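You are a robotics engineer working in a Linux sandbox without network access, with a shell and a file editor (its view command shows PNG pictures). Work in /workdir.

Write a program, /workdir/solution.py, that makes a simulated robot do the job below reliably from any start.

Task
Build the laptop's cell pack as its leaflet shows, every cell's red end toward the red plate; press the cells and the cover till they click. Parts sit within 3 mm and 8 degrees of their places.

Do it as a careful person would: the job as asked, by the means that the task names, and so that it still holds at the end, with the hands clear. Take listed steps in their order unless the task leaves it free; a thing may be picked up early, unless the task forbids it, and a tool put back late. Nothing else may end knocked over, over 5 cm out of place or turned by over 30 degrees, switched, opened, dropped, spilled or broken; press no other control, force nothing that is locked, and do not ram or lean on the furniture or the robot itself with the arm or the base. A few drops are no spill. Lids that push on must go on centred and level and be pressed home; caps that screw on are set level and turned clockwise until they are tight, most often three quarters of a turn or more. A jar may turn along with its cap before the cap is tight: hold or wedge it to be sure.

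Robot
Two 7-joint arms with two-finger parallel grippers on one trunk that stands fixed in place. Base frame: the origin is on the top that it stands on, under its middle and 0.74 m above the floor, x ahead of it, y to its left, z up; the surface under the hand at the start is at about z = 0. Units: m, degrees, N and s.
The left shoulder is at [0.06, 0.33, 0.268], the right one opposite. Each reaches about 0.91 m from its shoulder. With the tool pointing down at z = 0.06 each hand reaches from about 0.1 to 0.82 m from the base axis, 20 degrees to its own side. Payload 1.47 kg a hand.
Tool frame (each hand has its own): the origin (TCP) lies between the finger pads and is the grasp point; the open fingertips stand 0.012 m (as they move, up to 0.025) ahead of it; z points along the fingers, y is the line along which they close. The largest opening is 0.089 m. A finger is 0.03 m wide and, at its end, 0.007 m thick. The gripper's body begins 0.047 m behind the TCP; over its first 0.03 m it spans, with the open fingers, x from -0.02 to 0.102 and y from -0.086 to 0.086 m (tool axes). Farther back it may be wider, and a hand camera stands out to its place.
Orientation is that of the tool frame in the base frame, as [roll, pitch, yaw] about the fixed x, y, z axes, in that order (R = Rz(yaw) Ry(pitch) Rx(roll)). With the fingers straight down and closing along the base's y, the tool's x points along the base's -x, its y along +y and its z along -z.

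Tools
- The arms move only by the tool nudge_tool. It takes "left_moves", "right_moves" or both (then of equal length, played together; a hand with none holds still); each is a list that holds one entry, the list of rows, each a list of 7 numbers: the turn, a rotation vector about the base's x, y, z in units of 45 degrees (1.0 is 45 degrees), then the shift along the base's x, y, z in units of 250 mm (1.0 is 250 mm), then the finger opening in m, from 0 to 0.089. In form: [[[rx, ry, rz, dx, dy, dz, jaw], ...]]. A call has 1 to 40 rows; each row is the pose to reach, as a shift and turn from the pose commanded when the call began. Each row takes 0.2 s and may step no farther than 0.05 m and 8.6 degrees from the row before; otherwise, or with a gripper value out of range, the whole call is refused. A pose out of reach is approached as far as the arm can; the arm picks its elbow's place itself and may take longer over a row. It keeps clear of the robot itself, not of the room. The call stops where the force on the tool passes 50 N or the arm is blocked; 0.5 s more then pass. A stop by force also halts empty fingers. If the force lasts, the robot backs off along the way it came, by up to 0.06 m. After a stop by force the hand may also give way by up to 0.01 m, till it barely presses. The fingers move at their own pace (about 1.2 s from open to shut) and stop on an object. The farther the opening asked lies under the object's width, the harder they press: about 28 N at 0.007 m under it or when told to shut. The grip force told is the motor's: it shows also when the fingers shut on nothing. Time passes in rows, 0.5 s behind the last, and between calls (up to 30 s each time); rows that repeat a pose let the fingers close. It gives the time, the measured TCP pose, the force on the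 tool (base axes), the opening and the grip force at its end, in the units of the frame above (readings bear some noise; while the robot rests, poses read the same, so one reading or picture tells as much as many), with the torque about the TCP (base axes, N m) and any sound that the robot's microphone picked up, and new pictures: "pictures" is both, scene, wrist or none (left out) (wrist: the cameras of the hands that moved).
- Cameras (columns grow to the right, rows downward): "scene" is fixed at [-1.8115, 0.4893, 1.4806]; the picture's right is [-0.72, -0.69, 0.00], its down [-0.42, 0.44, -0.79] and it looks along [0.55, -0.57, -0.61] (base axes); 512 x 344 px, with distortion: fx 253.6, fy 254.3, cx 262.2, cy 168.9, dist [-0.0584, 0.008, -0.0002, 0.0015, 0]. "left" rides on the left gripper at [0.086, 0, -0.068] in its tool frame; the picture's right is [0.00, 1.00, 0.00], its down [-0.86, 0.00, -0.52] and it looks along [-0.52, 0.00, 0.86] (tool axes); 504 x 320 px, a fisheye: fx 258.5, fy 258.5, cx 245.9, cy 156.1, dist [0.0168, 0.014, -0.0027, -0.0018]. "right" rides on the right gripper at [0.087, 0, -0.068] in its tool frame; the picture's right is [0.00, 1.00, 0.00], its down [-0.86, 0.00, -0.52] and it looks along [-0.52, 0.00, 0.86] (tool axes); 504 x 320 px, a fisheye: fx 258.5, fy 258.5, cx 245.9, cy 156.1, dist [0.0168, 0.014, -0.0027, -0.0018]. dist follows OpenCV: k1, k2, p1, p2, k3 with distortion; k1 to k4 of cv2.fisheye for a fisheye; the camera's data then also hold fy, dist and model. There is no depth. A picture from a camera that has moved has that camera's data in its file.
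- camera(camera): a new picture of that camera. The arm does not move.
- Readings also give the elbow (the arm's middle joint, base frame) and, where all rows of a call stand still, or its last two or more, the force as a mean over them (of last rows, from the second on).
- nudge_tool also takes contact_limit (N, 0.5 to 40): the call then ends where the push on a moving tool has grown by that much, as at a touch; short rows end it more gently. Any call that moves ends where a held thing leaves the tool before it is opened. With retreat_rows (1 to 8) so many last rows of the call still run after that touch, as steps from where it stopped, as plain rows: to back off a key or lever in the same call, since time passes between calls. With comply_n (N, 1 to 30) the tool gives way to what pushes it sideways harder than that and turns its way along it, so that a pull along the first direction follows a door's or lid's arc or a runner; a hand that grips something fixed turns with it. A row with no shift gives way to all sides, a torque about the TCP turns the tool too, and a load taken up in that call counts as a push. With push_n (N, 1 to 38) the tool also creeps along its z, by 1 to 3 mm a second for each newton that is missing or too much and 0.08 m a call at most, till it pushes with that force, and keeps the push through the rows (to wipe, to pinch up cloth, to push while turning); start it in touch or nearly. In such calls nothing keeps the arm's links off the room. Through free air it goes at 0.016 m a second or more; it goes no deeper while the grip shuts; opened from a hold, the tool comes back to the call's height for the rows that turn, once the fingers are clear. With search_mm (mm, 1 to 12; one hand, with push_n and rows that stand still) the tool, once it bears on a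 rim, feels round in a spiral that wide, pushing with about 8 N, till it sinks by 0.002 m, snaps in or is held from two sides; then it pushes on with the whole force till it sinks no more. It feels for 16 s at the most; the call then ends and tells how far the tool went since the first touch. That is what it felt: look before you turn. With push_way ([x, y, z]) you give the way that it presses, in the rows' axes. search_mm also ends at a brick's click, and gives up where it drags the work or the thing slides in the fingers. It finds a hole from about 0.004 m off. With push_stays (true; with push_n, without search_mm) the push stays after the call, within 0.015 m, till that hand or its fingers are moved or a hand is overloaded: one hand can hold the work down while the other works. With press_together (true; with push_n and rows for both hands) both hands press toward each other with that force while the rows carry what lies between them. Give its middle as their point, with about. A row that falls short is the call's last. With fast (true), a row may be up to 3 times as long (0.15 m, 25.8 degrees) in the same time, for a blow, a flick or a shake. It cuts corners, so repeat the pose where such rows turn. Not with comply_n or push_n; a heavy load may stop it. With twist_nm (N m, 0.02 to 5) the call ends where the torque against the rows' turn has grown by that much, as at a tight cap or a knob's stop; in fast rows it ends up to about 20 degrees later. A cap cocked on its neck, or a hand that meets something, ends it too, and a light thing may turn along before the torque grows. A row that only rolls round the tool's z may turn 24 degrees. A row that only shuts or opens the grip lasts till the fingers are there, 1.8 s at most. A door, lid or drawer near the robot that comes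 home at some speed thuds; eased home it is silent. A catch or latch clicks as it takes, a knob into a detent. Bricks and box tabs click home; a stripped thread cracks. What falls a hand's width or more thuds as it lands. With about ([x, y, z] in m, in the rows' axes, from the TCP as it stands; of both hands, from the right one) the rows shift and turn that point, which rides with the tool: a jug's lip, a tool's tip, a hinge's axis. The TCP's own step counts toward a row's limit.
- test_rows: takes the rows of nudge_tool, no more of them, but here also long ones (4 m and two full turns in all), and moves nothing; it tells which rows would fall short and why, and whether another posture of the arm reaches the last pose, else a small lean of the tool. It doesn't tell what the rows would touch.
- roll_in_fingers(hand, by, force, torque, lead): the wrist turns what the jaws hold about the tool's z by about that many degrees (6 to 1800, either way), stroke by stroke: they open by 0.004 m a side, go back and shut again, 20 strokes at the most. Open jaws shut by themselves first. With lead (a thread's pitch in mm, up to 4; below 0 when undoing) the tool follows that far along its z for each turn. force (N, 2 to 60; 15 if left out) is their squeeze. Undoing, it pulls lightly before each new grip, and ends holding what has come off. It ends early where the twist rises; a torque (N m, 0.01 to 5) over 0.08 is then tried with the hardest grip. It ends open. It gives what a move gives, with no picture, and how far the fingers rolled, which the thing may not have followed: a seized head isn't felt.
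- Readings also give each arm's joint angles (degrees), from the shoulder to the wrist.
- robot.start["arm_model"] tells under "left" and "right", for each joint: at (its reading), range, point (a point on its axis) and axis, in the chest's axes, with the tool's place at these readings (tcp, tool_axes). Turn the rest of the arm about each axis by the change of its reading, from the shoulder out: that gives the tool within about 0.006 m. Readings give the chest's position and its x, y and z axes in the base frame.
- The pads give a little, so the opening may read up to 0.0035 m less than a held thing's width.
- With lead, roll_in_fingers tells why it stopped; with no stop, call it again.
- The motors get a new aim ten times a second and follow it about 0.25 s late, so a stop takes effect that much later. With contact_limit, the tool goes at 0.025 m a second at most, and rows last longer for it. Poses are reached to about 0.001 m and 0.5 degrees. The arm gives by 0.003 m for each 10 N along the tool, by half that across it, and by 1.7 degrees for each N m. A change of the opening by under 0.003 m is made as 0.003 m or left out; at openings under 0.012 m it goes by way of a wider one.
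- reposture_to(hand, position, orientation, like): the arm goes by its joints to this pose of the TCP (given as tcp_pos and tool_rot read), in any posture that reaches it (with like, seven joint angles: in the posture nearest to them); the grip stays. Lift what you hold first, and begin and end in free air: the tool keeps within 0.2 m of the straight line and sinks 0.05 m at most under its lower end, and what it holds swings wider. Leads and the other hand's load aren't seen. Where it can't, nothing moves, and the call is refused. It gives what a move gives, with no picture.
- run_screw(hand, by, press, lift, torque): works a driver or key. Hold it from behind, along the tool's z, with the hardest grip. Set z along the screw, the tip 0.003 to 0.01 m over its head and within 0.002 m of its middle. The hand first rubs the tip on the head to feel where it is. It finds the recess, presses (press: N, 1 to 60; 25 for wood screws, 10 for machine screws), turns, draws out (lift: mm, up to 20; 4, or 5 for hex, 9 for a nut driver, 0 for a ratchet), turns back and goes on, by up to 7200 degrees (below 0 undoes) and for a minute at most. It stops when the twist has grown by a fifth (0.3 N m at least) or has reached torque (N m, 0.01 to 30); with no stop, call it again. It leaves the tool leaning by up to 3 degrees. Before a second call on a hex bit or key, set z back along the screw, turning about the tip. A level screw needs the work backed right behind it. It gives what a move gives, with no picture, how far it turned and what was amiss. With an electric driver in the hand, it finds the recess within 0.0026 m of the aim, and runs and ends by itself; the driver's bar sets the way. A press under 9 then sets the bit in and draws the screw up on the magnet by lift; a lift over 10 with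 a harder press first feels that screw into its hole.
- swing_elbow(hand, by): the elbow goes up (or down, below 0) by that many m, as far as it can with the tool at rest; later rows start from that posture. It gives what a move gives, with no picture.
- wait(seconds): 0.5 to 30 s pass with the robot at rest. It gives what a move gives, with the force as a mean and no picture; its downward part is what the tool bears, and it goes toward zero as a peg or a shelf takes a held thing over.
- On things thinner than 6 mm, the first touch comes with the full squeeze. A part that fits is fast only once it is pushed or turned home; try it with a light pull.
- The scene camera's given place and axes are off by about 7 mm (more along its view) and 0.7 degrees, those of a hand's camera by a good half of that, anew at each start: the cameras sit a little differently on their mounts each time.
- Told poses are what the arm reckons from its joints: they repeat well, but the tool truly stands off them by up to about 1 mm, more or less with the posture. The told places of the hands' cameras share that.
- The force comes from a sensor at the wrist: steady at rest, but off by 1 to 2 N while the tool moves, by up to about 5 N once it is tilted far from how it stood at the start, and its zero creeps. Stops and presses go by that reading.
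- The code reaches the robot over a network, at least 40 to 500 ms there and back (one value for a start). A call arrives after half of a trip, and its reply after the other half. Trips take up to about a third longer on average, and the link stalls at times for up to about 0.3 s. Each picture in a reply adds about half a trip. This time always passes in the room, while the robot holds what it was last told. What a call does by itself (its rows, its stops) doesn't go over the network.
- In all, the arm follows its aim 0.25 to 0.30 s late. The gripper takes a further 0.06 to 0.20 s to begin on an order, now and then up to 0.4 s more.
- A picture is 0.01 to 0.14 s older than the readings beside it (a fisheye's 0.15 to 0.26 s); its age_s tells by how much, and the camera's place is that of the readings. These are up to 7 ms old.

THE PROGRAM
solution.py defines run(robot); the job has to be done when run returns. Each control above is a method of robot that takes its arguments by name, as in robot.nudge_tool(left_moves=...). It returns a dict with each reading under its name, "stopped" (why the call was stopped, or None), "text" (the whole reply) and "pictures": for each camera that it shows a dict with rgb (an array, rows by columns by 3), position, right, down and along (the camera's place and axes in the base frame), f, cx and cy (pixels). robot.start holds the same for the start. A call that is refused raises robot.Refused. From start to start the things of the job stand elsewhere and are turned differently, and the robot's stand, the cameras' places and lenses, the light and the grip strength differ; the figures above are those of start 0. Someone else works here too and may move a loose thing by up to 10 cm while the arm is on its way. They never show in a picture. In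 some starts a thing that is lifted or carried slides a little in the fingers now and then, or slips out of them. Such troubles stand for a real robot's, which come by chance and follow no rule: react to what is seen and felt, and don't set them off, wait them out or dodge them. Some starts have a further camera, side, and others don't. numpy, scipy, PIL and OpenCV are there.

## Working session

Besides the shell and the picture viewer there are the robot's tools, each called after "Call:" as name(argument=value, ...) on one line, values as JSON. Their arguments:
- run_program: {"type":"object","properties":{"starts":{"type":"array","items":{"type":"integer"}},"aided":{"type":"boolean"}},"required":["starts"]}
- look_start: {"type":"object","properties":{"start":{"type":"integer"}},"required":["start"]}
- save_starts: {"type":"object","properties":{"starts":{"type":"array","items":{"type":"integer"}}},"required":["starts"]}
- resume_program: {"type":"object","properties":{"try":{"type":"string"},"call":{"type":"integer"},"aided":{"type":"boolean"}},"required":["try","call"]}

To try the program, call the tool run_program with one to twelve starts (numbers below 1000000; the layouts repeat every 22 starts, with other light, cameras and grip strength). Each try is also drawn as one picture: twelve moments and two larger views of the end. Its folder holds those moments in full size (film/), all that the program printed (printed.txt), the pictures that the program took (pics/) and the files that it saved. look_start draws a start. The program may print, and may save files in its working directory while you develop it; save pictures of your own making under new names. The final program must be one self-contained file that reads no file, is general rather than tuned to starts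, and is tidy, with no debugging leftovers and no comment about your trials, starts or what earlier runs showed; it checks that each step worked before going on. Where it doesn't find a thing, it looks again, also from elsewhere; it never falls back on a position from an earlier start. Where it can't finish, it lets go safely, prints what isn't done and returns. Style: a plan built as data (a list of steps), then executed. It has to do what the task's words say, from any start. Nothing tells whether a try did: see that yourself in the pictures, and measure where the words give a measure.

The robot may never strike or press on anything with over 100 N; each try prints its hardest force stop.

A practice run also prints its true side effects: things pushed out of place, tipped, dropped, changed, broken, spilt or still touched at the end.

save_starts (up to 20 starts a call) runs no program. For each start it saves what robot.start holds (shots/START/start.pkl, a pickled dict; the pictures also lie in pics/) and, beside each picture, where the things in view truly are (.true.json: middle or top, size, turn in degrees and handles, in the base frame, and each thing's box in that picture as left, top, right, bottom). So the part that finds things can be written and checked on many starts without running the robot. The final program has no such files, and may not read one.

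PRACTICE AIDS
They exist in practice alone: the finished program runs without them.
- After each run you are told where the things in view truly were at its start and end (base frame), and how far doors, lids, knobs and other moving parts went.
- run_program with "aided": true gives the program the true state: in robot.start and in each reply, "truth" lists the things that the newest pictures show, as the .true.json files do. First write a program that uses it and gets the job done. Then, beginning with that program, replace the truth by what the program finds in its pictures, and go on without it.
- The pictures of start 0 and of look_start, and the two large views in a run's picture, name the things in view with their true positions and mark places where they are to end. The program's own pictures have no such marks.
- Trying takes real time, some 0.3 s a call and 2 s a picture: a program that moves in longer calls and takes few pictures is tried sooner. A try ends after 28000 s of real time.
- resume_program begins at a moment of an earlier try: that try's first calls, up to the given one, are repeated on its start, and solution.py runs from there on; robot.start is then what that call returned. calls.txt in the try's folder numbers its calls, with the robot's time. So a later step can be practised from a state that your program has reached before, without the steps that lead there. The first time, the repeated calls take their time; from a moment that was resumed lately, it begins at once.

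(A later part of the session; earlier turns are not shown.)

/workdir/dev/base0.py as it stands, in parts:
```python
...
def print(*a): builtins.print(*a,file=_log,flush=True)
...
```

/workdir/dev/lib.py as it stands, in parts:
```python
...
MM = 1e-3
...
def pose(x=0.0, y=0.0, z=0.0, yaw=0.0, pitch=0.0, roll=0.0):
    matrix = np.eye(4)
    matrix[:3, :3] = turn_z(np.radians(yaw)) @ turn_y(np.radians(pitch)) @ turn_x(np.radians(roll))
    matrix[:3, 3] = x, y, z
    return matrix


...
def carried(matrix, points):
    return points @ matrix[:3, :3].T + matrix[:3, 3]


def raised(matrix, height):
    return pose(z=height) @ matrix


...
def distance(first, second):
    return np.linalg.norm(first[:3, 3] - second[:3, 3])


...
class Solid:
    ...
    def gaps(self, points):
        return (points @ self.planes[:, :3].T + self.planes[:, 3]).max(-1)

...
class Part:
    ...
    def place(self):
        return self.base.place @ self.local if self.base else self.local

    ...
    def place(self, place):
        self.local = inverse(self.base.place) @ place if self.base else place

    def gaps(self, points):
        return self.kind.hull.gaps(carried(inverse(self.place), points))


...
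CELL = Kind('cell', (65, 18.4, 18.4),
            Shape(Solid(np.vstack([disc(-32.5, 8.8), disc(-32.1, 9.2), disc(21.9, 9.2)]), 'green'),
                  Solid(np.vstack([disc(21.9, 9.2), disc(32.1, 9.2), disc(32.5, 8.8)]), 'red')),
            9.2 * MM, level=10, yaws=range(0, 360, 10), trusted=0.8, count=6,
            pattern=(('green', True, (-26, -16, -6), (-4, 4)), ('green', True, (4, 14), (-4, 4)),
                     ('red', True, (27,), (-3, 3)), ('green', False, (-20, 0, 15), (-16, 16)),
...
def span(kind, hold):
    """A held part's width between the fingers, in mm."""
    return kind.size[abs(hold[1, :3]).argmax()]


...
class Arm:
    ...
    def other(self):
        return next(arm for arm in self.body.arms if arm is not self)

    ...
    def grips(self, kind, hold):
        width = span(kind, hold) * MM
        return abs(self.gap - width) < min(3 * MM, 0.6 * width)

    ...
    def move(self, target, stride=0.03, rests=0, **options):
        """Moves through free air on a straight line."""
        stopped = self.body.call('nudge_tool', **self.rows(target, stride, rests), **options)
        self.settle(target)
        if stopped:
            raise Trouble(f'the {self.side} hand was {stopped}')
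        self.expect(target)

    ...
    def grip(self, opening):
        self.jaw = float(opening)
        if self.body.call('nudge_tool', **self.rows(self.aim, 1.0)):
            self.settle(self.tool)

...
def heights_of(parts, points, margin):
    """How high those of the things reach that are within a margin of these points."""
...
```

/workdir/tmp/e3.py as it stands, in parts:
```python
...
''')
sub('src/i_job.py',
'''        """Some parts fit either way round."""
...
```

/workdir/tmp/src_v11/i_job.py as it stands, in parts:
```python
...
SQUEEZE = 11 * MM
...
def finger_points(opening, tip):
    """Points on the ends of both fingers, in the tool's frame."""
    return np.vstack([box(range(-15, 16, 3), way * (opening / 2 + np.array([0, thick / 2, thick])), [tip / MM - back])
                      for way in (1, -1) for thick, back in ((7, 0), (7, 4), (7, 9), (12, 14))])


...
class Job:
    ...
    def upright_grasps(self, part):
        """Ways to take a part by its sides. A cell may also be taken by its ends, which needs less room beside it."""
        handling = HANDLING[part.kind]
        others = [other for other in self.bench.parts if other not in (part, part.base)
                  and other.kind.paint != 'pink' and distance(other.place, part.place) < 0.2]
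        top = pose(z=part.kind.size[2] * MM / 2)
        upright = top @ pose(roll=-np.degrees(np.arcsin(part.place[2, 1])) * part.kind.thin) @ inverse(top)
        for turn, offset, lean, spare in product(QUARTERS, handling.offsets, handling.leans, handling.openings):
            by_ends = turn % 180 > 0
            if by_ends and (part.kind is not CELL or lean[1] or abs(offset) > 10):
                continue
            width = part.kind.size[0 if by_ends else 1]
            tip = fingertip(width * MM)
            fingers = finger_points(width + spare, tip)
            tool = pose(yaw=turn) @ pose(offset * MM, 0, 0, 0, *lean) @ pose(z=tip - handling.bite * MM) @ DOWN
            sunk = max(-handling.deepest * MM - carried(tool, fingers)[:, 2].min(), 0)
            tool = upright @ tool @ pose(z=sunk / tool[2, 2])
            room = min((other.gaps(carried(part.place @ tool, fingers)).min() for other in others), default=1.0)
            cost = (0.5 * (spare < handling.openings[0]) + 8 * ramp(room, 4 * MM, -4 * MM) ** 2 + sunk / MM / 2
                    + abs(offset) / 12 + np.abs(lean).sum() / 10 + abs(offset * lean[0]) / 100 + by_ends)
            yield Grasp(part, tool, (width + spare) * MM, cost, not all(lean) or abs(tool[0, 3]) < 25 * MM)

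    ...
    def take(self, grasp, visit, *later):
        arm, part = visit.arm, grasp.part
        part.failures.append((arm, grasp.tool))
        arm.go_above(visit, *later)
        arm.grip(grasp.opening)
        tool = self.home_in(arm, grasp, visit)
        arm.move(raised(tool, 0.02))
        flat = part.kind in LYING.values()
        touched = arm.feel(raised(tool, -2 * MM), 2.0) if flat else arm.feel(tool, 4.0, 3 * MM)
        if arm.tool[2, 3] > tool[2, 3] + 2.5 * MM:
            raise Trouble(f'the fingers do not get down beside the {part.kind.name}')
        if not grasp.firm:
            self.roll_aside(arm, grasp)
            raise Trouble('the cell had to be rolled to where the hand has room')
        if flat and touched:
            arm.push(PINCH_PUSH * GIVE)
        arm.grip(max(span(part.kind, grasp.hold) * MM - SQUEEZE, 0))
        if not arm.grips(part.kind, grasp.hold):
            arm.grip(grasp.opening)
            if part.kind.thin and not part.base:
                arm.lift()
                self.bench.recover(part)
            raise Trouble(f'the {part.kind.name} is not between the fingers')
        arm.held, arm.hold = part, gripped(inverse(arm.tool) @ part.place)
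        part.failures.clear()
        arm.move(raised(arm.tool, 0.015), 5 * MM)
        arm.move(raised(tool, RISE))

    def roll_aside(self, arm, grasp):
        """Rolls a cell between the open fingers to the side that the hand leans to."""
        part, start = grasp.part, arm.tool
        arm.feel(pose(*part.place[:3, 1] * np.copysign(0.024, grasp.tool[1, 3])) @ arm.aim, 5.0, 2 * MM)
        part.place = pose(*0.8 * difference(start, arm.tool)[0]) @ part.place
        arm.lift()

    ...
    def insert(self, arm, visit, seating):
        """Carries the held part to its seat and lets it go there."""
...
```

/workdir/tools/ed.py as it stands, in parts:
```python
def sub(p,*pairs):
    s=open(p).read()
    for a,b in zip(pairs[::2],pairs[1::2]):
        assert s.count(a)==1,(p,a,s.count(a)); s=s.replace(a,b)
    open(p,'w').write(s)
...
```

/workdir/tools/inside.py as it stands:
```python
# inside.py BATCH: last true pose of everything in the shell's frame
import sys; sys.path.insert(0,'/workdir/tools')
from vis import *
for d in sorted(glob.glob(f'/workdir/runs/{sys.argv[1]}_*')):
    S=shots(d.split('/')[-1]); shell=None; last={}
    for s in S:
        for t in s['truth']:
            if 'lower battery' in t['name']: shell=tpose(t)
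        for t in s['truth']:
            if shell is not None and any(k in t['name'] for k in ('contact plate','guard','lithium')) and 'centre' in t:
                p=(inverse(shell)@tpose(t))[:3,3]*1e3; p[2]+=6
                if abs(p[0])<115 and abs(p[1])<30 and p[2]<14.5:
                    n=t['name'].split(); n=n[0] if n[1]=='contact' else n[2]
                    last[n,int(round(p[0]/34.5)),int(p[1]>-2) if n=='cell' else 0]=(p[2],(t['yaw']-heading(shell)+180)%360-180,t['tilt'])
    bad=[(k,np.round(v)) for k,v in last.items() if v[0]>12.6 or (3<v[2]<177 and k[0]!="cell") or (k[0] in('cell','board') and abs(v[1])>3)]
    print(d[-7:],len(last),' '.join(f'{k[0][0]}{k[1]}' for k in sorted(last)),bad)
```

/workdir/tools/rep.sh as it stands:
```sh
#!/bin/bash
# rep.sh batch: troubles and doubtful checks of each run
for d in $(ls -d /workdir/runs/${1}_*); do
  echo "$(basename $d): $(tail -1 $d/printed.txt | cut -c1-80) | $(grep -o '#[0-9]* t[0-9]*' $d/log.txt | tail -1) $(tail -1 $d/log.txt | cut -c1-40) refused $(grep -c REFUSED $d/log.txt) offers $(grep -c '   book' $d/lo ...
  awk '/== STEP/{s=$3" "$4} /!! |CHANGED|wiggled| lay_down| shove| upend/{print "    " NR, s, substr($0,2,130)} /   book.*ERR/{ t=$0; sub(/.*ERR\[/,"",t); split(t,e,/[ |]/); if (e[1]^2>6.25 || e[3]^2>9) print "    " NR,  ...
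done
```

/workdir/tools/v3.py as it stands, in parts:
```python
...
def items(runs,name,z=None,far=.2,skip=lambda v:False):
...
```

```bash
cd /workdir; python3 - <<'E'
import sys; sys.path.insert(0,'tools')
from ed import *
sub('src/i_job.py',
"""        others = [other for other in self.bench.parts if other not in (part, part.base)
                  and other.kind.paint != 'pink' and distance(other.place, part.place) < 0.2]
""","""        near = [other for other in self.bench.parts if other not in (part, part.base)
                and other.gaps(part.place[:3, 3]) < 0.09]
        beds = [other for other in near if other.kind.paint == 'pink']
        others = [other for other in near if other not in beds]
""",
"""            tool = upright @ tool @ pose(z=sunk / tool[2, 2])
""","""            swept = carried(part.place @ upright @ tool, np.vstack([fingers, finger_points(width, tip)]))
            floors = heights_of(beds, swept, 2 * MM)
            sunk = (floors + MM - swept[:, 2])[floors > 0].max(initial=sunk)
            tool = upright @ tool @ pose(z=sunk / tool[2, 2])
""",
"""        arm.grip(max(span(part.kind, grasp.hold) * MM - SQUEEZE, 0))
        if not arm.grips(part.kind, grasp.hold):
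""","""        if not self.close_on(arm, grasp):
""",
'''    def roll_aside(self''','''    def close_on(self, arm, grasp):
        """Shuts the fingers; tells whether they hold the part. If they have caught the ribs of a cell's rest as well,
        they take hold again higher up."""
        part, width = grasp.part, span(grasp.part.kind, grasp.hold) * MM
        arm.grip(max(width - SQUEEZE, 0))
        if part.kind is CELL and 0.8 * MM < arm.gap - width < 3 * MM:
            arm.grip(grasp.opening)
            arm.move(raised(arm.tool, 3.5 * MM))
            part.place = raised(part.place, 3.5 * MM)
            arm.grip(width - SQUEEZE)
        return arm.grips(part.kind, grasp.hold)

    def roll_aside(self''')
E
tools/build.sh dev dev/main.py; python3 - <<'E'
import glob,re,numpy as np,collections
M=collections.defaultdict(list)
for f in sorted(glob.glob('/workdir/runs/05*/log.txt')):
    if '054_start72' in f: continue
    for l in open(f):
        if l.startswith('== STEP'): st=' '.join(l.split()[2:4])
        if 'draw_out' in l: st='draw'
        if 'track shell' in l and 'tilt' in l:
            M[st].append(max(map(float,l.split('tilt')[1].split()[1:])))
for k,v in M.items(): print(k,len(v),np.sort(v)[:6],np.median(v))
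E
sed -n 335,345p runs/054_start71/log.txt | cut -c1-260; sed -n 320,336p runs/054_start71/log.txt | cut -c1-200
```

```text
draw 10 [0.78 0.83 0.85 0.87 0.87 0.88] 0.875
red plate 109 [0.25 0.79 0.8  0.8  0.8  0.8 ] 0.92
black plate 107 [0.77 0.81 0.81 0.82 0.83 0.83] 0.91
first white 116 [0.05 0.05 0.76 0.77 0.78 0.78] 0.83
second white 107 [0.77 0.78 0.79 0.79 0.79 0.79] 0.84
guard board 249 [0.63 0.67 0.67 0.67 0.67 0.67] 0.84
cell 1 106 [0.57 0.58 0.63 0.64 0.64 0.64] 0.79
cell 2 103 [0.53 0.55 0.59 0.61 0.64 0.64] 0.8
cell 3 116 [0.57 0.59 0.62 0.63 0.64 0.64] 0.75
cell 4 106 [0.62 0.62 0.63 0.64 0.67 0.67] 0.785
cell 5 104 [0.59 0.6  0.64 0.66 0.67 0.69] 0.79
cell 6 105 [0.62 0.62 0.63 0.66 0.66 0.66] 0.78
cover cpu 93 [0.5  0.55 0.59 0.59 0.59 0.61] 0.78
  #225 t409 nud r d[ 0.   0.  -5.4] r0.0 n5 -> [ 193.1 -106.5   25. ] g26.0 F[-2.5 -8.1 20.7]  
  #226 t410 nud r d[0. 0. 0.] r0.0 n1 -> [ 193.3 -106.    25.3] g18.0 F[0.  0.4 0.4]  STOP stopped in row 1 (right hand): the force on the tool passed its limit at 50 N (the readings are from after the stop); the commanded pose is now the me
!! STOP 226 stopped in row 1 (right hand): the force on the tool passed its limit at 50 N (the readings are from after the stop); the commanded pose is now the measured one
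  #227 t411 nud r d[ 0.  0. 15.] r0.0 n4 -> [ 194.  -105.9   39.9] g18.0 F[-0.4  0.3  0.1]  
  #228 t412 nud r d[-0.73 -0.73 54.16] r0.1 n2 -> [ 192.7 -107.1   94.8] g18.0 F[-0.2  0.1  0. ]  
 upend
  #229 t415 rep r J[101 -28 -45 157 -48  72 -32] off 4 -> [ 279.4 -178.7  115.1] g18.0 F[-0.8  0.2 -0.2]  
#230 reposture_to REFUSED it found no way there; nothing moved [ 100.   20.  -50.  144.  -49.  121. -120.]
  #231 t416 rep r J[102  -4 -49 150 -49  96 -76] off 2 -> [ 313.1 -303.7  175.6] g18.0 F[-0.6  0.7 -0.6]  
  #232 t418 rep r J[  96   19  -46  144  -50  122 -119] off 4 -> [ 300.5 -329.4  300.1] g18.0 F[-0.3  0.6 -0.6]  
  #233 t419 nud r d[0. 0. 0.] r0.0 n1 -> [ 300.3 -329.6  299.9] g23.5 F[-0.1  0.7 -0.5]  
  #216 t392 rep r J[104 -40 -52 167 -42  49 -52] off 3 -> [ 193.2 -106.1   84.7] g88.7 F[0.5 0.1 0.4]  
  #217 t392 nud r d[0. 0. 0.] r0.0 n1 PIC67 -> [ 193.2 -106.    84.7] g88.7 F[0.  0.4 0.1]  
   strays [63, 64, 65, 66, 67] 0.60 m0.99 (192.7 -106.2 1.7|81.9) t90 | 0.16 m0.64 (189.5 -128.8 1.7|81.8) t90 | 0.15 m0.62 (189.1 -131.5 1.7|81.8) t90 
!! stray guard board lying (192.7 -106.2 1.0|81.9) t0 raw z1.7 ERR[ 0.71 -0.18  0.  ] tilt90
  #218 t394 nud r d[ 0.   0.  15.3] r0.0 n1 -> [ 193.4 -106.   100.5] g88.7 F[-0.3  0.2 -0.1]  
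== STEP guard board cpu 52
 take guard board (192.7 -106.2 1.0|81.9) right grasp (0.0 0.0 23.5|-0.0) lean -0 0 open 26 cost 0.0 0.9 []
  #219 t399 rep r J[111 -49 -59 165 -49  58  14] off 4 -> [ 193.2 -106.6   94.6] g88.7 F[-0.4  0.3  0.3]  
  #220 t400 nud r d[0. 0. 0.] r0.0 n1 -> [ 193.1 -105.9   94.4] g25.5 F[-0.2  0.5  0. ]  
  #221 t401 nud r d[0. 0. 0.] r0.0 n1 PIC68 -> [ 193.1 -105.9   94.4] g25.5 F[-0.3  0.4  0. ]  
   track guard board True (192.5 -106.7 1.0|81.8) p-0.0 ERR[-0.7 -0.6 0.0|-179.2] tilt90 1.00
  #222 t403 nud r d[ -0.19  -0.56 -37.98] r0.0 n4 PIC69 -> [ 192.7 -107.    56.2] g25.5 F[-0.3  0.4  0.2]  
   track guard board True (192.6 -106.7 1.0|81.8) p-0.0 ERR[-0.6 -0.7 -0.0|-179.2] tilt90 1.00
  #223 t404 nud r d[  0.05   0.02 -12.05] r0.0 n1 -> [ 192.6 -106.4   44. ] g25.5 F[-0.1  0.1  0.3]  
  #224 t407 nud r d[  0.   0. -22.] r0.0 n15 lim2 -> [ 192.9 -106.4   25.1] g25.5 F[-0.1  0.1  0.4]  STOP stopped in row 15 (right hand): the force on the tool changed by as much as was asked; the com
  #225 t409 nud r d[ 0.   0.  -5.4] r0.0 n5 -> [ 193.1 -106.5   25. ] g26.0 F[-2.5 -8.1 20.7]  
  #226 t410 nud r d[0. 0. 0.] r0.0 n1 -> [ 193.3 -106.    25.3] g18.0 F[0.  0.4 0.4]  STOP stopped in row 1 (right hand): the force on the tool passed its limit at 50 N (the readings are from after th
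```

Call:
run_program(starts=[72,54,60,73,74,75], aided=true)

```text
start 72: the program ran to its end; ended at 974 s after 526 calls; force stops 0; side effects: none; picture: runs/055_start72/film.png
truly, at the start (base frame, m): lower battery shell middle [0.197, 0.356, 0.006], turned -100.0 degrees; black contact plate middle [0.367, 0.559, 0.014], turned -112.0 degrees; white contact plate middle [0.397, 0.633, 0.014], turned -112.0 degrees; white contact plate middle [0.352, 0.522, 0.014], turned -112.0 degrees; red contact plate middle [0.382, 0.596, 0.014], turned -112.0 degrees; green guard board middle [0.38, 0.072, 0.014], turned -89.0 degrees; green lithium cell middle [0.219, 0.705, 0.009], turned -104.0 degrees; green lithium cell middle [0.446, 0.415, 0.009], turned -168.0 degrees; green lithium cell middle [0.139, 0.526, 0.014], turned -26.0 degrees; green lithium cell middle [0.41, 0.172, 0.009], turned -11.0 degrees; green lithium cell middle [0.169, 0.158, 0.009], turned -116.0 degrees; green lithium cell middle [0.162, 0.003, 0.009], turned -56.0 degrees; battery cover middle [0.331, 0.33, 0.01], turned -74.0 degrees; battery leaflet middle [0.622, 0.406, 0.133], turned -93.0 degrees; pink plate rack middle [0.375, 0.578, 0.006], turned -112.0 degrees; pink board rack middle [0.38, 0.072, 0.006], turned -89.0 degrees
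truly, at the end (base frame, m): lower battery shell middle [0.23, 0.363, 0.006], turned -88.0 degrees; battery cover middle [0.23, 0.363, 0.015], turned -88.0 degrees
black plate: the left hand was stopped in row 2 (left hand): the held thing left the tool; the commanded pose is now the measured one
The pack is built.

start 54: the program ran to its end; ended at 809 s after 369 calls; force stops 0; side effects: none; picture: runs/055_start54/film.png
truly, at the start (base frame, m): lower battery shell middle [0.442, -0.153, 0.006], turned 92.0 degrees; black contact plate middle [0.416, 0.045, 0.014], turned -100.0 degrees; white contact plate middle [0.43, 0.124, 0.014], turned -100.0 degrees; white contact plate middle [0.41, 0.005, 0.014], turned -100.0 degrees; red contact plate middle [0.423, 0.084, 0.014], turned -100.0 degrees; green guard board middle [0.348, -0.371, 0.014], turned -86.0 degrees; green lithium cell middle [0.341, 0.227, 0.009], turned -166.0 degrees; green lithium cell middle [0.136, -0.118, 0.009], turned -10.0 degrees; green lithium cell middle [0.232, 0.032, 0.014], turned 16.0 degrees; green lithium cell middle [0.262, -0.182, 0.009], turned -70.0 degrees; green lithium cell middle [0.449, -0.338, 0.009], turned 141.0 degrees; green lithium cell middle [0.167, -0.474, 0.013], turned -153.0 degrees; battery cover middle [0.354, -0.183, 0.01], turned -87.0 degrees; pink plate rack middle [0.42, 0.065, 0.006], turned -100.0 degrees; battery leaflet middle [0.633, -0.075, 0.133], turned -92.0 degrees; pink cell rest middle [0.254, 0.059, 0.004], turned -91.0 degrees
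truly, at the end (base frame, m): lower battery shell middle [0.443, -0.155, 0.006], turned 92.0 degrees; black contact plate middle [0.448, -0.259, 0.011], turned 91.0 degrees; white contact plate middle [0.446, -0.19, 0.011], turned 92.0 degrees; white contact plate middle [0.444, -0.121, 0.011], turned 92.0 degrees; red contact plate middle [0.442, -0.052, 0.011], turned 92.0 degrees; green guard board middle [0.419, -0.156, 0.012], turned 92.0 degrees; green lithium cell middle [0.436, -0.224, 0.012], turned 92.0 degrees; green lithium cell middle [0.454, -0.086, 0.012], turned 92.0 degrees; green lithium cell middle [0.431, -0.086, 0.012], turned 92.0 degrees; green lithium cell middle [0.456, -0.155, 0.012], turned 92.0 degrees; green lithium cell middle [0.434, -0.155, 0.012], turned 92.0 degrees; green lithium cell middle [0.458, -0.224, 0.012], turned 92.0 degrees; battery cover middle [0.443, -0.155, 0.015], turned 92.0 degrees; pink board rack middle [0.348, -0.371, 0.006], turned -87.0 degrees; letter y keycap middle [0.326, -0.552, 0.006], turned 80.0 degrees; letter m keycap middle [0.274, -0.552, 0.006], turned -105.0 degrees
The pack is built.

start 60: the program ran to its end; ended at 779 s after 384 calls; force stops 0; side effects: none; picture: runs/055_start60/film.png
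truly, at the start (base frame, m): lower battery shell middle [0.162, 0.014, 0.006], turned -48.0 degrees; black contact plate middle [0.355, 0.218, 0.014], turned -87.0 degrees; white contact plate middle [0.351, 0.298, 0.014], turned -87.0 degrees; white contact plate middle [0.356, 0.178, 0.014], turned -87.0 degrees; red contact plate middle [0.353, 0.258, 0.014], turned -87.0 degrees; green guard board middle [0.321, -0.214, 0.014], turned -86.0 degrees; green lithium cell middle [0.35, 0.391, 0.009], turned 102.0 degrees; green lithium cell middle [0.433, 0.249, 0.009], turned 92.0 degrees; green lithium cell middle [0.453, 0.143, 0.009], turned 88.0 degrees; green lithium cell middle [0.446, 0.044, 0.009], turned 98.0 degrees; green lithium cell middle [0.506, -0.208, 0.009], turned -177.0 degrees; green lithium cell middle [0.158, -0.222, 0.014], turned 140.0 degrees; battery cover middle [0.369, 0.005, 0.01], turned -89.0 degrees; pink plate rack middle [0.354, 0.238, 0.006], turned -87.0 degrees; battery leaflet middle [0.625, 0.135, 0.133], turned -94.0 degrees; pink cell rest middle [0.258, 0.25, 0.004], turned -90.0 degrees
truly, at the end (base frame, m): lower battery shell middle [0.161, 0.015, 0.006], turned -48.0 degrees; white contact plate middle [0.183, -0.012, 0.011], turned -47.0 degrees; red contact plate middle [0.229, -0.062, 0.011], turned -48.0 degrees; green lithium cell middle [0.198, -0.044, 0.012], turned -48.0 degrees; green lithium cell middle [0.152, 0.007, 0.012], turned -48.0 degrees; green lithium cell middle [0.214, -0.029, 0.012], turned -48.0 degrees; green lithium cell middle [0.105, 0.058, 0.012], turned -48.0 degrees; battery cover middle [0.161, 0.015, 0.015], turned -48.0 degrees; pink board rack middle [0.321, -0.214, 0.006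], turned -85.0 degrees; letter y keycap middle [0.326, -0.352, 0.006], turned 80.0 degrees; letter m keycap middle [0.274, -0.352, 0.006], turned -105.0 degrees; letter c keycap middle [0.322, -0.406, 0.006], turned -96.0 degrees; pink cell rest middle [0.202, -0.215, 0.004], turned -124.0 degrees; letter r keycap middle [0.222, -0.352, 0.006], turned -78.0 degrees; letter d keycap middle [0.271, -0.406, 0.006], turned -70.0 degrees; enter keycap middle [0.369, -0.463, 0.006], turned -84.0 degrees
The pack is built.

start 73: the program ran to its end; ended at 869 s after 466 calls; force stops 0; side effects: none; picture: runs/055_start73/film.png
truly, at the start (base frame, m): lower battery shell middle [0.292, -0.088, 0.006], turned -62.0 degrees; black contact plate middle [0.353, 0.15, 0.014], turned -87.0 degrees; white contact plate middle [0.348, 0.23, 0.014], turned -87.0 degrees; white contact plate middle [0.355, 0.11, 0.014], turned -87.0 degrees; red contact plate middle [0.35, 0.19, 0.014], turned -87.0 degrees; green guard board middle [0.42, -0.252, 0.014], turned -102.0 degrees; green lithium cell middle [0.149, 0.232, 0.009], turned -88.0 degrees; green lithium cell middle [0.438, 0.219, 0.009], turned 99.0 degrees; green lithium cell middle [0.091, -0.045, 0.009], turned -140.0 degrees; green lithium cell middle [0.163, -0.135, 0.009], turned -64.0 degrees; green lithium cell middle [0.411, -0.378, 0.009], turned -29.0 degrees; green lithium cell middle [0.148, -0.244, 0.009], turned 94.0 degrees; battery cover middle [0.437, -0.041, 0.01], turned 89.0 degrees; battery leaflet middle [0.618, -0.088, 0.133], turned -97.0 degrees; pink board rack middle [0.42, -0.252, 0.006], turned -102.0 degrees; pink plate rack middle [0.351, 0.17, 0.006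], turned -87.0 degrees
truly, at the end (base frame, m): lower battery shell middle [0.291, -0.087, 0.006], turned -62.0 degrees; battery cover middle [0.291, -0.087, 0.015], turned -62.0 degrees; pink plate rack middle [0.351, 0.17, 0.006], turned -87.0 degrees; pink cell rest middle [0.258, 0.15, 0.004], turned -90.0 degrees
first white plate: the left arm was stopped on its way: stopped (left hand): the held thing left the tool; the commanded pose is now the measured one
cell 6: the left arm was stopped on its way: stopped (left hand): the held thing left the tool; the commanded pose is now the measured one
The pack is built.

start 74: the program ran to its end; ended at 714 s after 398 calls; force stops 0; side effects: none; picture: runs/055_start74/film.png
truly, at the start (base frame, m): lower battery shell middle [0.269, 0.316, 0.006], turned -86.0 degrees; black contact plate middle [0.386, 0.515, 0.014], turned -97.0 degrees; white contact plate middle [0.396, 0.595, 0.014], turned -97.0 degrees; white contact plate middle [0.381, 0.475, 0.014], turned -97.0 degrees; red contact plate middle [0.391, 0.555, 0.014], turned -97.0 degrees; green guard board middle [0.351, 0.112, 0.014], turned -92.0 degrees; green lithium cell middle [0.179, 0.714, 0.009], turned 97.0 degrees; green lithium cell middle [0.402, 0.726, 0.009], turned 75.0 degrees; green lithium cell middle [0.187, 0.379, 0.009], turned 92.0 degrees; green lithium cell middle [0.537, 0.182, 0.009], turned 6.0 degrees; green lithium cell middle [0.439, 0.226, 0.009], turned 136.0 degrees; green lithium cell middle [0.09, 0.032, 0.009], turned 123.0 degrees; battery cover middle [0.355, 0.33, 0.01], turned -88.0 degrees; letter y keycap middle [0.326, -0.052, 0.006], turned 80.0 degrees; pink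 board rack middle [0.351, 0.112, 0.006], turned -92.0 degrees; letter c keycap middle [0.322, -0.106, 0.006], turned -96.0 degrees
truly, at the end (base frame, m): lower battery shell middle [0.269, 0.317, 0.006], turned -86.0 degrees; battery cover middle [0.269, 0.317, 0.015], turned -86.0 degrees; pink cell rest middle [0.258, 0.55, 0.004], turned -90.0 degrees; pink plate rack middle [0.388, 0.535, 0.006], turned -97.0 degrees; battery leaflet middle [0.629, 0.446, 0.133], turned -101.0 degrees
The pack is built.

start 75: the program ran to its end; ended at 766 s after 383 calls; force stops 0; side effects: none; picture: runs/055_start75/film.png
truly, at the start (base frame, m): lower battery shell middle [0.254, -0.062, 0.006], turned -93.0 degrees; black contact plate middle [0.38, 0.133, 0.014], turned -91.0 degrees; white contact plate middle [0.381, 0.213, 0.014], turned -91.0 degrees; white contact plate middle [0.379, 0.093, 0.014], turned -91.0 degrees; red contact plate middle [0.38, 0.173, 0.014], turned -91.0 degrees; green guard board middle [0.352, -0.307, 0.014], turned -92.0 degrees; green lithium cell middle [0.306, 0.298, 0.009], turned -33.0 degrees; green lithium cell middle [0.468, 0.298, 0.009], turned -52.0 degrees; green lithium cell middle [0.153, 0.108, 0.009], turned -59.0 degrees; green lithium cell middle [0.109, -0.191, 0.009], turned -115.0 degrees; green lithium cell middle [0.174, -0.209, 0.009], turned -56.0 degrees; green lithium cell middle [0.226, -0.36, 0.014], turned -84.0 degrees; battery cover middle [0.361, -0.071, 0.01], turned -91.0 degrees; pink plate rack middle [0.38, 0.153, 0.006], turned -91.0 degrees; battery leaflet middle [0.61, -0.02, 0.133], turned -71.0 degrees; pink board rack middle [0.352, -0.307, 0.006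], turned -92.0 degrees
truly, at the end (base frame, m): lower battery shell middle [0.256, -0.066, 0.006], turned -92.0 degrees; battery cover middle [0.256, -0.066, 0.015], turned -92.0 degrees; pink plate rack middle [0.38, 0.153, 0.006], turned -91.0 degrees; pink cell rest middle [0.263, 0.162, 0.004], turned -90.0 degrees; battery leaflet middle [0.61, -0.02, 0.133], turned -71.0 degrees
The pack is built.
```

```bash
cd /workdir; tools/rep.sh 055 10; python3 tools/inside.py 055; python3 tools/unused.py
```

```text
055_start54: The pack is built. | #369 t809 cpu 53 refused 0 offers 12
    530 cover cpu   wiggled (442.6 -154.1 35.0|91.6)
055_start60: The pack is built. | #384 t779 cpu 246 refused 0 offers 12
    471 cell 6 lay_down
055_start72: The pack is built. | #526 t974 cpu 128 refused 7 offers 12
    148 black plate ! STOP 102 stopped in row 2 (left hand): the held thing left the tool; the commanded pose is now the measured one
    149 black plate ! move : the left hand was stopped in row 2 (left hand): the held thing left the tool; the commanded pose is now the me
    167 black plate ! stray black plate lying (384.7 574.9 6.1|-7.7) t0 raw z5.8 ERR[-0.31 -0.09 -0.9 ] tilt90
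    182 black plate lay_down
    204 black plate ! stray black plate lying (424.0 294.2 1.4|92.3) t0 raw z1.1 ERR[-0.02  0.21 -0.6 ] tilt90
    220 black plate upend
    225 black plate lay_down
    249 black plate ! stray black plate standing (422.9 293.9 8.8|-88.0) t0 raw z7.9 ERR[-0.13 -0.11 -0.2 ] tilt180
    273 black plate  book black plate ERR[0.0 -0.4 4.1|0.1] tilt179
    423 cell 1 ! travel : the left arm does not get to its posture
055_start73: The pack is built. | #466 t869 cpu 76 refused 0 offers 14
    47  calibrated right shell False [-0. -0.  0.] [0. 0.
    59  calibrated right shell False [-0. -0.  0.] [0. 0.
    179 first white ! STOP 121 stopped (left hand): the held thing left the tool; the commanded pose is now the measured one
    180 first white ! travel : the left arm was stopped on its way: stopped (left hand): the held thing left the tool; the commanded pose i
    197 first white ! stray white plate lying (357.7 16.0 1.4|8.4) t0 raw z2.1 ERR[-0.33 -0.01 -0.6 ] tilt90
    212 first white upend
    218 first white lay_down
    241 first white ! stray white plate standing (339.0 7.7 8.8|-62.9) t0 raw z8.6 ERR[-0.02 -0.26 -0.2 ] tilt180
    572 cell 6 ! STOP 391 stopped (left hand): the held thing left the tool; the commanded pose is now the measured one
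    573 cell 6 ! travel : the left arm was stopped on its way: stopped (left hand): the held thing left the tool; the commanded pose i
055_start74: The pack is built. | #398 t714 cpu 95 refused 1 offers 13
    429 cell 5 lay_down
    494 cell 6 lay_down
055_start75: The pack is built. | #383 t766 cpu 61 refused 0 offers 15
    544 cover cpu   hold cover CHANGED [0.8 0.0 -4.5|p-0.1 y-0.0] 0.39 1.00
    551 cover cpu   wiggled (255.4 -65.2 39.3|-92.6)
start54 11 b-3 b0 c-2 c-2 c0 c0 c2 c2 r3 w-1 w1 []
start60 11 b-3 b0 c-2 c-2 c0 c0 c2 c2 r3 w-1 w1 []
start72 11 b-3 b0 c-2 c-2 c0 c0 c2 c2 r3 w-1 w1 []
start73 11 b-3 b0 c-2 c-2 c0 c0 c2 c2 r3 w-1 w1 []
start74 11 b-3 b0 c-2 c-2 c0 c0 c2 c2 r3 w-1 w1 []
start75 11 b-3 b0 c-2 c-2 c0 c0 c2 c2 r3 w-1 w1 []
unused globally: ['_', 'run']
undefined: set()
long: [] blank3: 0
```

```bash
cd /workdir; cp -r src tmp/src_v12; tools/build.sh final; cat src/b_arms.py src/f_finding.py; python3 -c "import solution; print(len(open('solution.py').read().split('\n')))"; grep -n "truth\|open(\|pickle" solution.py
```

```text
# ---------------------------------------------------------------- the arms' model

SIDES = {'left': 1.0, 'right': -1.0}
UPPER_ARM = np.array([0.0525, 0.0, 0.293])
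FOREARM = np.array([-0.0775, 0.0, 0.3425])
HAND = np.array([-0.076, 0.0, 0.2468])
FLANGE = np.diag([-1.0, -1.0, 1.0])
LIMITS = np.radians([[-175, 175], [-116, 118], [-175, 175], [-3, 181], [-175, 175], [-95, 178], [-175, 175]])
FULL_GAP = 0.089

# Balls that cover the right arm, mirrored for the left: link (0 to 4, 5 is the tool), middle, radius.
ARM_BALLS = np.array([
    (0, 0, 0.075, 0, 0.06), (0, 0, 0.075, 0.06, 0.055), (0, 0, 0.035, 0.12, 0.058), (0, 0, 0, 0.17, 0.05),
    (1, 0, 0, 0.22, 0.05), (1, 0.02, -0.005, 0.27, 0.055), (1, 0.0525, 0, 0.3, 0.056),
    (2, 0, -0.075, -0.005, 0.06), (2, -0.045, -0.07, 0.045, 0.058), (2, -0.07, -0.035, 0.1, 0.055),
    (2, -0.0775, 0, 0.15, 0.046), (2, -0.0775, 0, 0.2, 0.044),
    (3, 0, -0.02, -0.095, 0.048), (3, 0, -0.05, -0.05, 0.04), (3, 0, -0.055, 0, 0.044),
    (4, 0, 0, 0, 0.052), (4, -0.04, 0, 0, 0.05), (4, -0.076, 0, -0.015, 0.046), (4, -0.076, 0, 0.045, 0.044),
    (5, 0, 0, -0.145, 0.042), (5, 0, 0.015, -0.11, 0.038), (5, 0, -0.015, -0.11, 0.038),
    (5, 0, 0.018, -0.075, 0.035), (5, 0, -0.018, -0.075, 0.035),
    (5, 0.088, 0, -0.082, 0.028), (5, 0.058, 0, -0.115, 0.026), (5, -0.04, 0, -0.1, 0.024)])
SHOULDER_BALLS, FIRST_FOREARM_BALL, FIRST_WRIST_BALL, FIRST_HAND_BALL = 4, 7, 12, 19


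def shoulder(side):
    return np.array([0.06, 0.33 * SIDES[side], 0.268])


def joint_signs(side):
    return np.where(np.arange(7) % 2, 1.0, -SIDES[side])


def fingertip(gap):
    """How far the fingertips stand ahead of the TCP."""
    return np.interp(gap, [0.02, 0.04, 0.06, 0.075, FULL_GAP], [0.0245, 0.0236, 0.0205, 0.0175, 0.0135])


def links(side, joints):
    """Origins and axes of the five outer links and of the tool, for any array of postures."""
    q = np.moveaxis(joints * joint_signs(side), -1, 0)
    axes = [turn_z(q[0]) @ turn_y(q[1])]
    for k in range(2, 7):
        axes.append(axes[-1] @ (turn_y(q[k]) if k % 2 else turn_z(q[k])))
    axes[5] = axes[5] @ FLANGE
    elbow = shoulder(side) + axes[1] @ UPPER_ARM
    wrist = elbow + axes[2] @ FOREARM
    root = np.broadcast_to(shoulder(side), elbow.shape)
    return np.stack([root, root, elbow, wrist, wrist, wrist + axes[4] @ HAND], -2), np.stack(axes, -3)


def tool_pose(side, joints):
    origins, axes = links(side, joints)
    matrix = np.eye(4)
    matrix[:3, :3], matrix[:3, 3] = axes[5], origins[5]
    return matrix


def jacobian(side, joints):
    """The tool's motion for each joint's; its turns are weighted as at a lever of 0.25 m."""
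    origins, axes = links(side, joints)
    upright = np.broadcast_to([0.0, 0.0, 1.0], origins[..., 0, :].shape)
    turns = np.stack([upright] + [axes[..., k, :, 1 + k % 2] for k in range(6)], -2) * joint_signs(side)[:, None]
    levers = origins[..., 5:, :] - origins[..., [0, 0, 1, 2, 3, 4, 5], :]
    return np.swapaxes(np.concatenate([np.cross(turns, levers), 0.25 * turns], -1), -1, -2)


def postures(side, tool):
    """All postures that put the tool at this pose, in small steps of the last joint."""
    q7 = np.radians(np.arange(-174.0, 174.1, 2.0))
    wrist_axes = tool[:3, :3] @ FLANGE @ turn_z(-q7)
    reach = tool[:3, 3] - wrist_axes @ HAND - shoulder(side)
    upper, fore = np.linalg.norm(UPPER_ARM), np.linalg.norm(FOREARM)
    found = []
    with np.errstate(invalid='ignore', divide='ignore'):
        bend = np.arccos(((reach ** 2).sum(1) - upper ** 2 - fore ** 2) / (2 * upper * fore))
        q4 = np.arctan2(UPPER_ARM[0], UPPER_ARM[2]) - np.arctan2(FOREARM[0], FOREARM[2]) + bend
        in_forearm = turn_y(-q4) @ UPPER_ARM + FOREARM
        in_wrist = np.einsum('nij,ni->nj', wrist_axes, reach)
        spread = np.arccos(in_forearm[:, 2] / np.hypot(in_wrist[:, 0], in_wrist[:, 2]))
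        for wrist_way, lean in product((1, -1), (1, -1)):
            q6 = (np.arctan2(-in_wrist[:, 0], in_wrist[:, 2]) + wrist_way * spread + np.pi) % (2 * np.pi) - np.pi
            between = np.einsum('nij,nj->ni', turn_y(q6), in_wrist) / in_forearm[:, :1]
            q5 = np.arctan2(-between[:, 1], between[:, 0])
            axes = wrist_axes @ turn_y(-q6) @ turn_z(-q5) @ turn_y(-q4)
            q1 = np.arctan2(lean * axes[:, 1, 2], lean * axes[:, 0, 2])
            q3 = np.arctan2(lean * axes[:, 2, 1], -lean * axes[:, 2, 0])
            found.append(np.stack([q1, lean * np.arccos(axes[:, 2, 2]), q3, q4, q5, q6, q7], 1))
        joints = np.vstack(found) * joint_signs(side)
        return joints[limit_margin(joints) > 0]


def limit_margin(joints):
    return np.degrees(np.minimum(joints - LIMITS[:, 0], LIMITS[:, 1] - joints).min(-1))


def follow(side, joints, shift):
    """The postures that these pass through when the tool is shifted in a straight line with the least motion."""
    count = int(np.ceil(np.linalg.norm(shift) / 0.015)) or 1
    step = np.r_[shift, 0, 0, 0] / count
    way = [joints]
    for _ in range(count):
        halfway = way[-1] + 0.5 * np.linalg.pinv(jacobian(side, way[-1])) @ step
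        way.append(way[-1] + np.linalg.pinv(jacobian(side, halfway)) @ step)
    return np.stack(way, -2)


def arm_balls(side, joints, gap=FULL_GAP, load=()):
    """Middles and radii of the balls that cover an arm, its fingers and its load (balls in the tool's frame)."""
    tip, knuckle = fingertip(gap), 0.033 + 0.39 * gap
    extra = [ball for way in (1, -1) for ball in ((0, way * knuckle, tip - 0.072, 0.028),
                                                  (0, way * (gap / 2 + 0.008), tip - 0.042, 0.018),
                                                  (0, way * gap / 2, tip - 0.016, 0.016))]
    table = np.vstack([ARM_BALLS, np.insert(np.array(extra + list(load)), 0, 5, axis=1)])
    link = table[:, 0].astype(int)
    table[link < 5, 2] *= -SIDES[side]
    origins, axes = links(side, joints)
    return origins[..., link, :] + np.einsum('...bij,bj->...bi', axes[..., link, :, :], table[:, 1:4]), table[:, 4]


def ball_gaps(first, first_radii, second, second_radii):
    """For each of the first balls, the gap to the nearest of the second."""
    apart = np.linalg.norm(first[..., :, None, :] - second[..., None, :, :], axis=-1)
    return (apart - second_radii).min(-1) - first_radii


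def post_gaps(middles, radii, post):
    x, y, top, radius = post
    beside, above = np.hypot(middles[..., 0] - x, middles[..., 1] - y) - radius, middles[..., 2] - top
    return np.where(above > 0, np.hypot(np.maximum(beside, 0), above), beside) - radii


# ---------------------------------------------------------------- finding things

PITCH = 3 * MM
TABLE_GRID = lattice(np.arange(-0.06, 0.9, PITCH), np.arange(-0.9, 1.1, PITCH))


def overhead(views, level, steepest=1.3):
    """A grid of points at a level above the table, and maps of the colours seen there (a half where unseen)."""
    eyes = np.array([view.camera[:3, 3] for view in views])
    low, high = (eyes[:, :2] - steepest * eyes[:, 2:]).min(0), (eyes[:, :2] + steepest * eyes[:, 2:]).max(0)
    rows, columns = (slice(*np.searchsorted(line, [low[k], high[k]]))
                     for k, line in enumerate((TABLE_GRID[:, 0, 0], TABLE_GRID[0, :, 1])))
    points = TABLE_GRID[rows, columns] + [0, 0, level]
    total, maps = np.full(points.shape[:2], 1e-6, np.float32), {}
    for view, eye in zip(views, eyes):
        slant = np.linalg.norm(points[..., :2] - eye[:2], axis=-1) / eye[2]
        weight = np.float32((slant < steepest) * view.shows(points, 2) / (1 + slant ** 2) ** 3)
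        pixels = view.pixels(points)
        total += weight
        for colour, image in view.classes.items():
            maps[colour] = maps.get(colour, 0.5e-6) + weight * sample(image, pixels)
    return points, {colour: cv2.GaussianBlur(each / total, (0, 0), 0.7) for colour, each in maps.items()}, total > 1e-5


def spot(views, kind, least=0.3, steepest=1.3):
    """The places where the colours match a kind's pattern, with their scores; the best first."""
    points, maps, seen = overhead(views, kind.level * MM, steepest)
    pad = int(max(kind.size) * MM / 2 / PITCH) + 10
    maps = {colour: np.pad(each, pad, constant_values=0.5) for colour, each in maps.items()}
    best, yaws = np.zeros(seen.shape, np.float32), np.zeros(seen.shape)
    for yaw in kind.yaws:
        score = np.ones_like(best)
        for colour, wanted, xs, ys in kind.pattern:
            shifts = np.rint(carried(pose(yaw=yaw), box(xs, ys, [0]))[:, :2] / PITCH).astype(int) + pad
            share = sum(maps[colour][i:i + seen.shape[0], j:j + seen.shape[1]] for i, j in shifts) / len(shifts)
            score *= share if wanted else 1 - 0.8 * share
        yaws[score > best] = yaw
        best = np.maximum(best, score)
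    best *= seen
    found = []
    while best.max(initial=0) > least and len(found) < 12:
        peak = np.unravel_index(best.argmax(), best.shape)
        place = pose(*points[peak][:2], kind.height, yaws[peak])
        found.append((float(best[peak]), place))
        best[(abs(carried(inverse(place), points)[..., :2]) < np.array(kind.size[:2]) * MM * [0.6, 0.8]).all(-1)] = 0
    return found


def shown_on(view, colour, grid, covers, unseen):
    """A map of a colour over a grid of points on the table, with another value where these covers hide them."""
    masked = copy(view)
    masked.covers = view.covers + covers
    return np.where(masked.shows(grid), sample(view.classes[colour], view.pixels(grid)), unseen).astype(np.float32)


def colour_cue(kind, covers, view, grid):
    """Where a picture has a thin part's colour, and a function that scores poses of the part by how much of that they
    cover. What lies behind the covers, or in a patch too wide for the part, counts next to nothing."""
    colour = 'pale' if kind.paint == 'white' else kind.paint
    gains = shown_on(view, colour, grid, covers, 0.27) - 0.3
    patches = gains > 0 if colour == 'black' else sample(view.classes[colour], view.pixels(grid)) > 0.3
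    wide = cv2.morphologyEx(np.uint8(patches), cv2.MORPH_OPEN, np.ones((20, 20), np.uint8))
    gains[cv2.dilate(wide, np.ones((5, 5), np.uint8)) > 0] = gains[[0, -1]] = gains[:, [0, -1]] = -0.03
    gains = cv2.GaussianBlur(gains, (0, 0), 0.6)
    along = np.linspace(-0.45, 0.45, 9) * kind.size[0]
    border = np.vstack([box(along, [0], (-7, 7)), box(along[[0, -1]], [0], (-2.5, 2.5))])

    def score(cells, facing):
        return np.sqrt(facing @ (kind.size[1] / np.array(kind.size))) * sample(gains, cells(border)).mean(1)

    return gains > 0.2, score


def strip_cue(view, grid):
    """The like for the black plate by its strip, which is lighter than the plate all round it."""
    dim = shown_on(view, 'dim', grid, [], 0.5)
    rims = np.vstack([box((-20, -11, 0, 11, 20), [0], (-7, 7)), box((-19, 19), [0], [0]), box([0], [0], (-4.5, 4.5))])
    discs = np.vstack([box((-13, -9.2, 9.2, 13), [0], (-1.8, 1.8)), box((-3, 3), [0], [0])])

    def score(cells, facing):
        contrast = np.sort(sample(dim, cells(rims)))[:, :3].mean(1) - np.sort(sample(dim, cells(discs)))[:, -3:].mean(1)
        return facing[:, 1] * np.maximum(contrast, -0.05)

    holes = cv2.morphologyEx(dim, cv2.MORPH_BLACKHAT, np.ones((9, 9), np.uint8))
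    return cv2.morphologyEx(holes, cv2.MORPH_OPEN, np.ones((3, 3), np.uint8)) > 0.25, score


def strewn(views, kind, cue, middle, reach, ground, random):
    """Poses near a point in which a thin part, standing or not, suits a cue in all pictures, with their scores; the
    best first. The ground tells how high the part may lie at any points."""
    pitch, size = 1.5 * MM, np.array(kind.size) * MM
    grid = lattice(*(np.arange(each - reach - 0.05, each + reach + 0.05, pitch) for each in middle[:2]))
    eyes = [view.camera[:3, 3] for view in views]
    hints, scorers = zip(*(cue(view, grid) for view in views))
    seeds = np.vstack([grid[hint] + (eye - grid[hint]) * 9 * MM / eye[2] for eye, hint in zip(eyes, hints)])
    seeds = seeds[(abs(seeds - middle)[:, :2] < reach).all(1)]
    if not len(seeds):
        return []

    def posed(states):
        places = np.tile(np.eye(4), (len(states), 1, 1))
        places[:, :3, :3] = turn_z(states[:, 3]) @ turn_y(states[:, 4]) @ turn_x(states[:, 5])
        places[:, :2, 3] = states[:, :2]
        places[:, 2, 3] = abs(places[:, 2, :3]) @ size / 2 + np.clip(states[:, 2], 0, ground(places[:, :3, 3]))
        return places

    def scores(states):
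        places, total = posed(states), 0
        axes, middles = places[:, :3, :3], places[:, :3, 3]
        for eye, score in zip(eyes, scorers):
            def cells(probes):
                points = middles[:, None] + probes @ axes.transpose(0, 2, 1)
                behind = eye + (points - eye) * eye[2] / (eye[2] - points[..., 2:])
                return (behind - grid[0, 0])[..., 1::-1] / pitch

            total += score(cells, abs(np.einsum('ni,nij->nj', unit(eye - middles), axes)))
        return total / len(views)

    states = random.uniform([-0.004, -0.004, -0.02, -1.6, -0.1, -1.6], [0.004, 0.004, 0.022, 1.6, 0.1, 1.6], (20000, 6))
    along = turn_z(states[:, 3])[:, :2, 0] * random.uniform(-0.012, 0.012, (len(states), 1))
    states[:, :2] += random.choice(seeds[:, :2], len(states)) + along
    for kept, scale in zip((600, 300, 120, 60, 30, 24, 24, 24, 24), np.geomspace(1.2, 0.15, 9)):
        states = states[np.argsort(-scores(states))]
        groups = np.c_[states[:, :2] // (0.1 / np.sqrt(kept)), abs(states[:, 5]) > 0.8]
        states, count = states[np.sort(np.unique(groups, axis=0, return_index=True)[1])[:kept]], 25 + 2400 // kept
        steps = random.normal(0, scale, (len(states), count, 6)) * [0.004, 0.004, 0.004, 0.12, 0.08, 0.3]
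        trials = states[:, None] + steps * (random.random(steps.shape) < 0.6) * (np.arange(count) > 0)[:, None]
        states = trials[np.arange(len(states)), scores(trials.reshape(-1, 6)).reshape(-1, count).argmax(1)]
    return sorted(zip(scores(states), posed(states)), key=lambda each: -each[0])


2463
```

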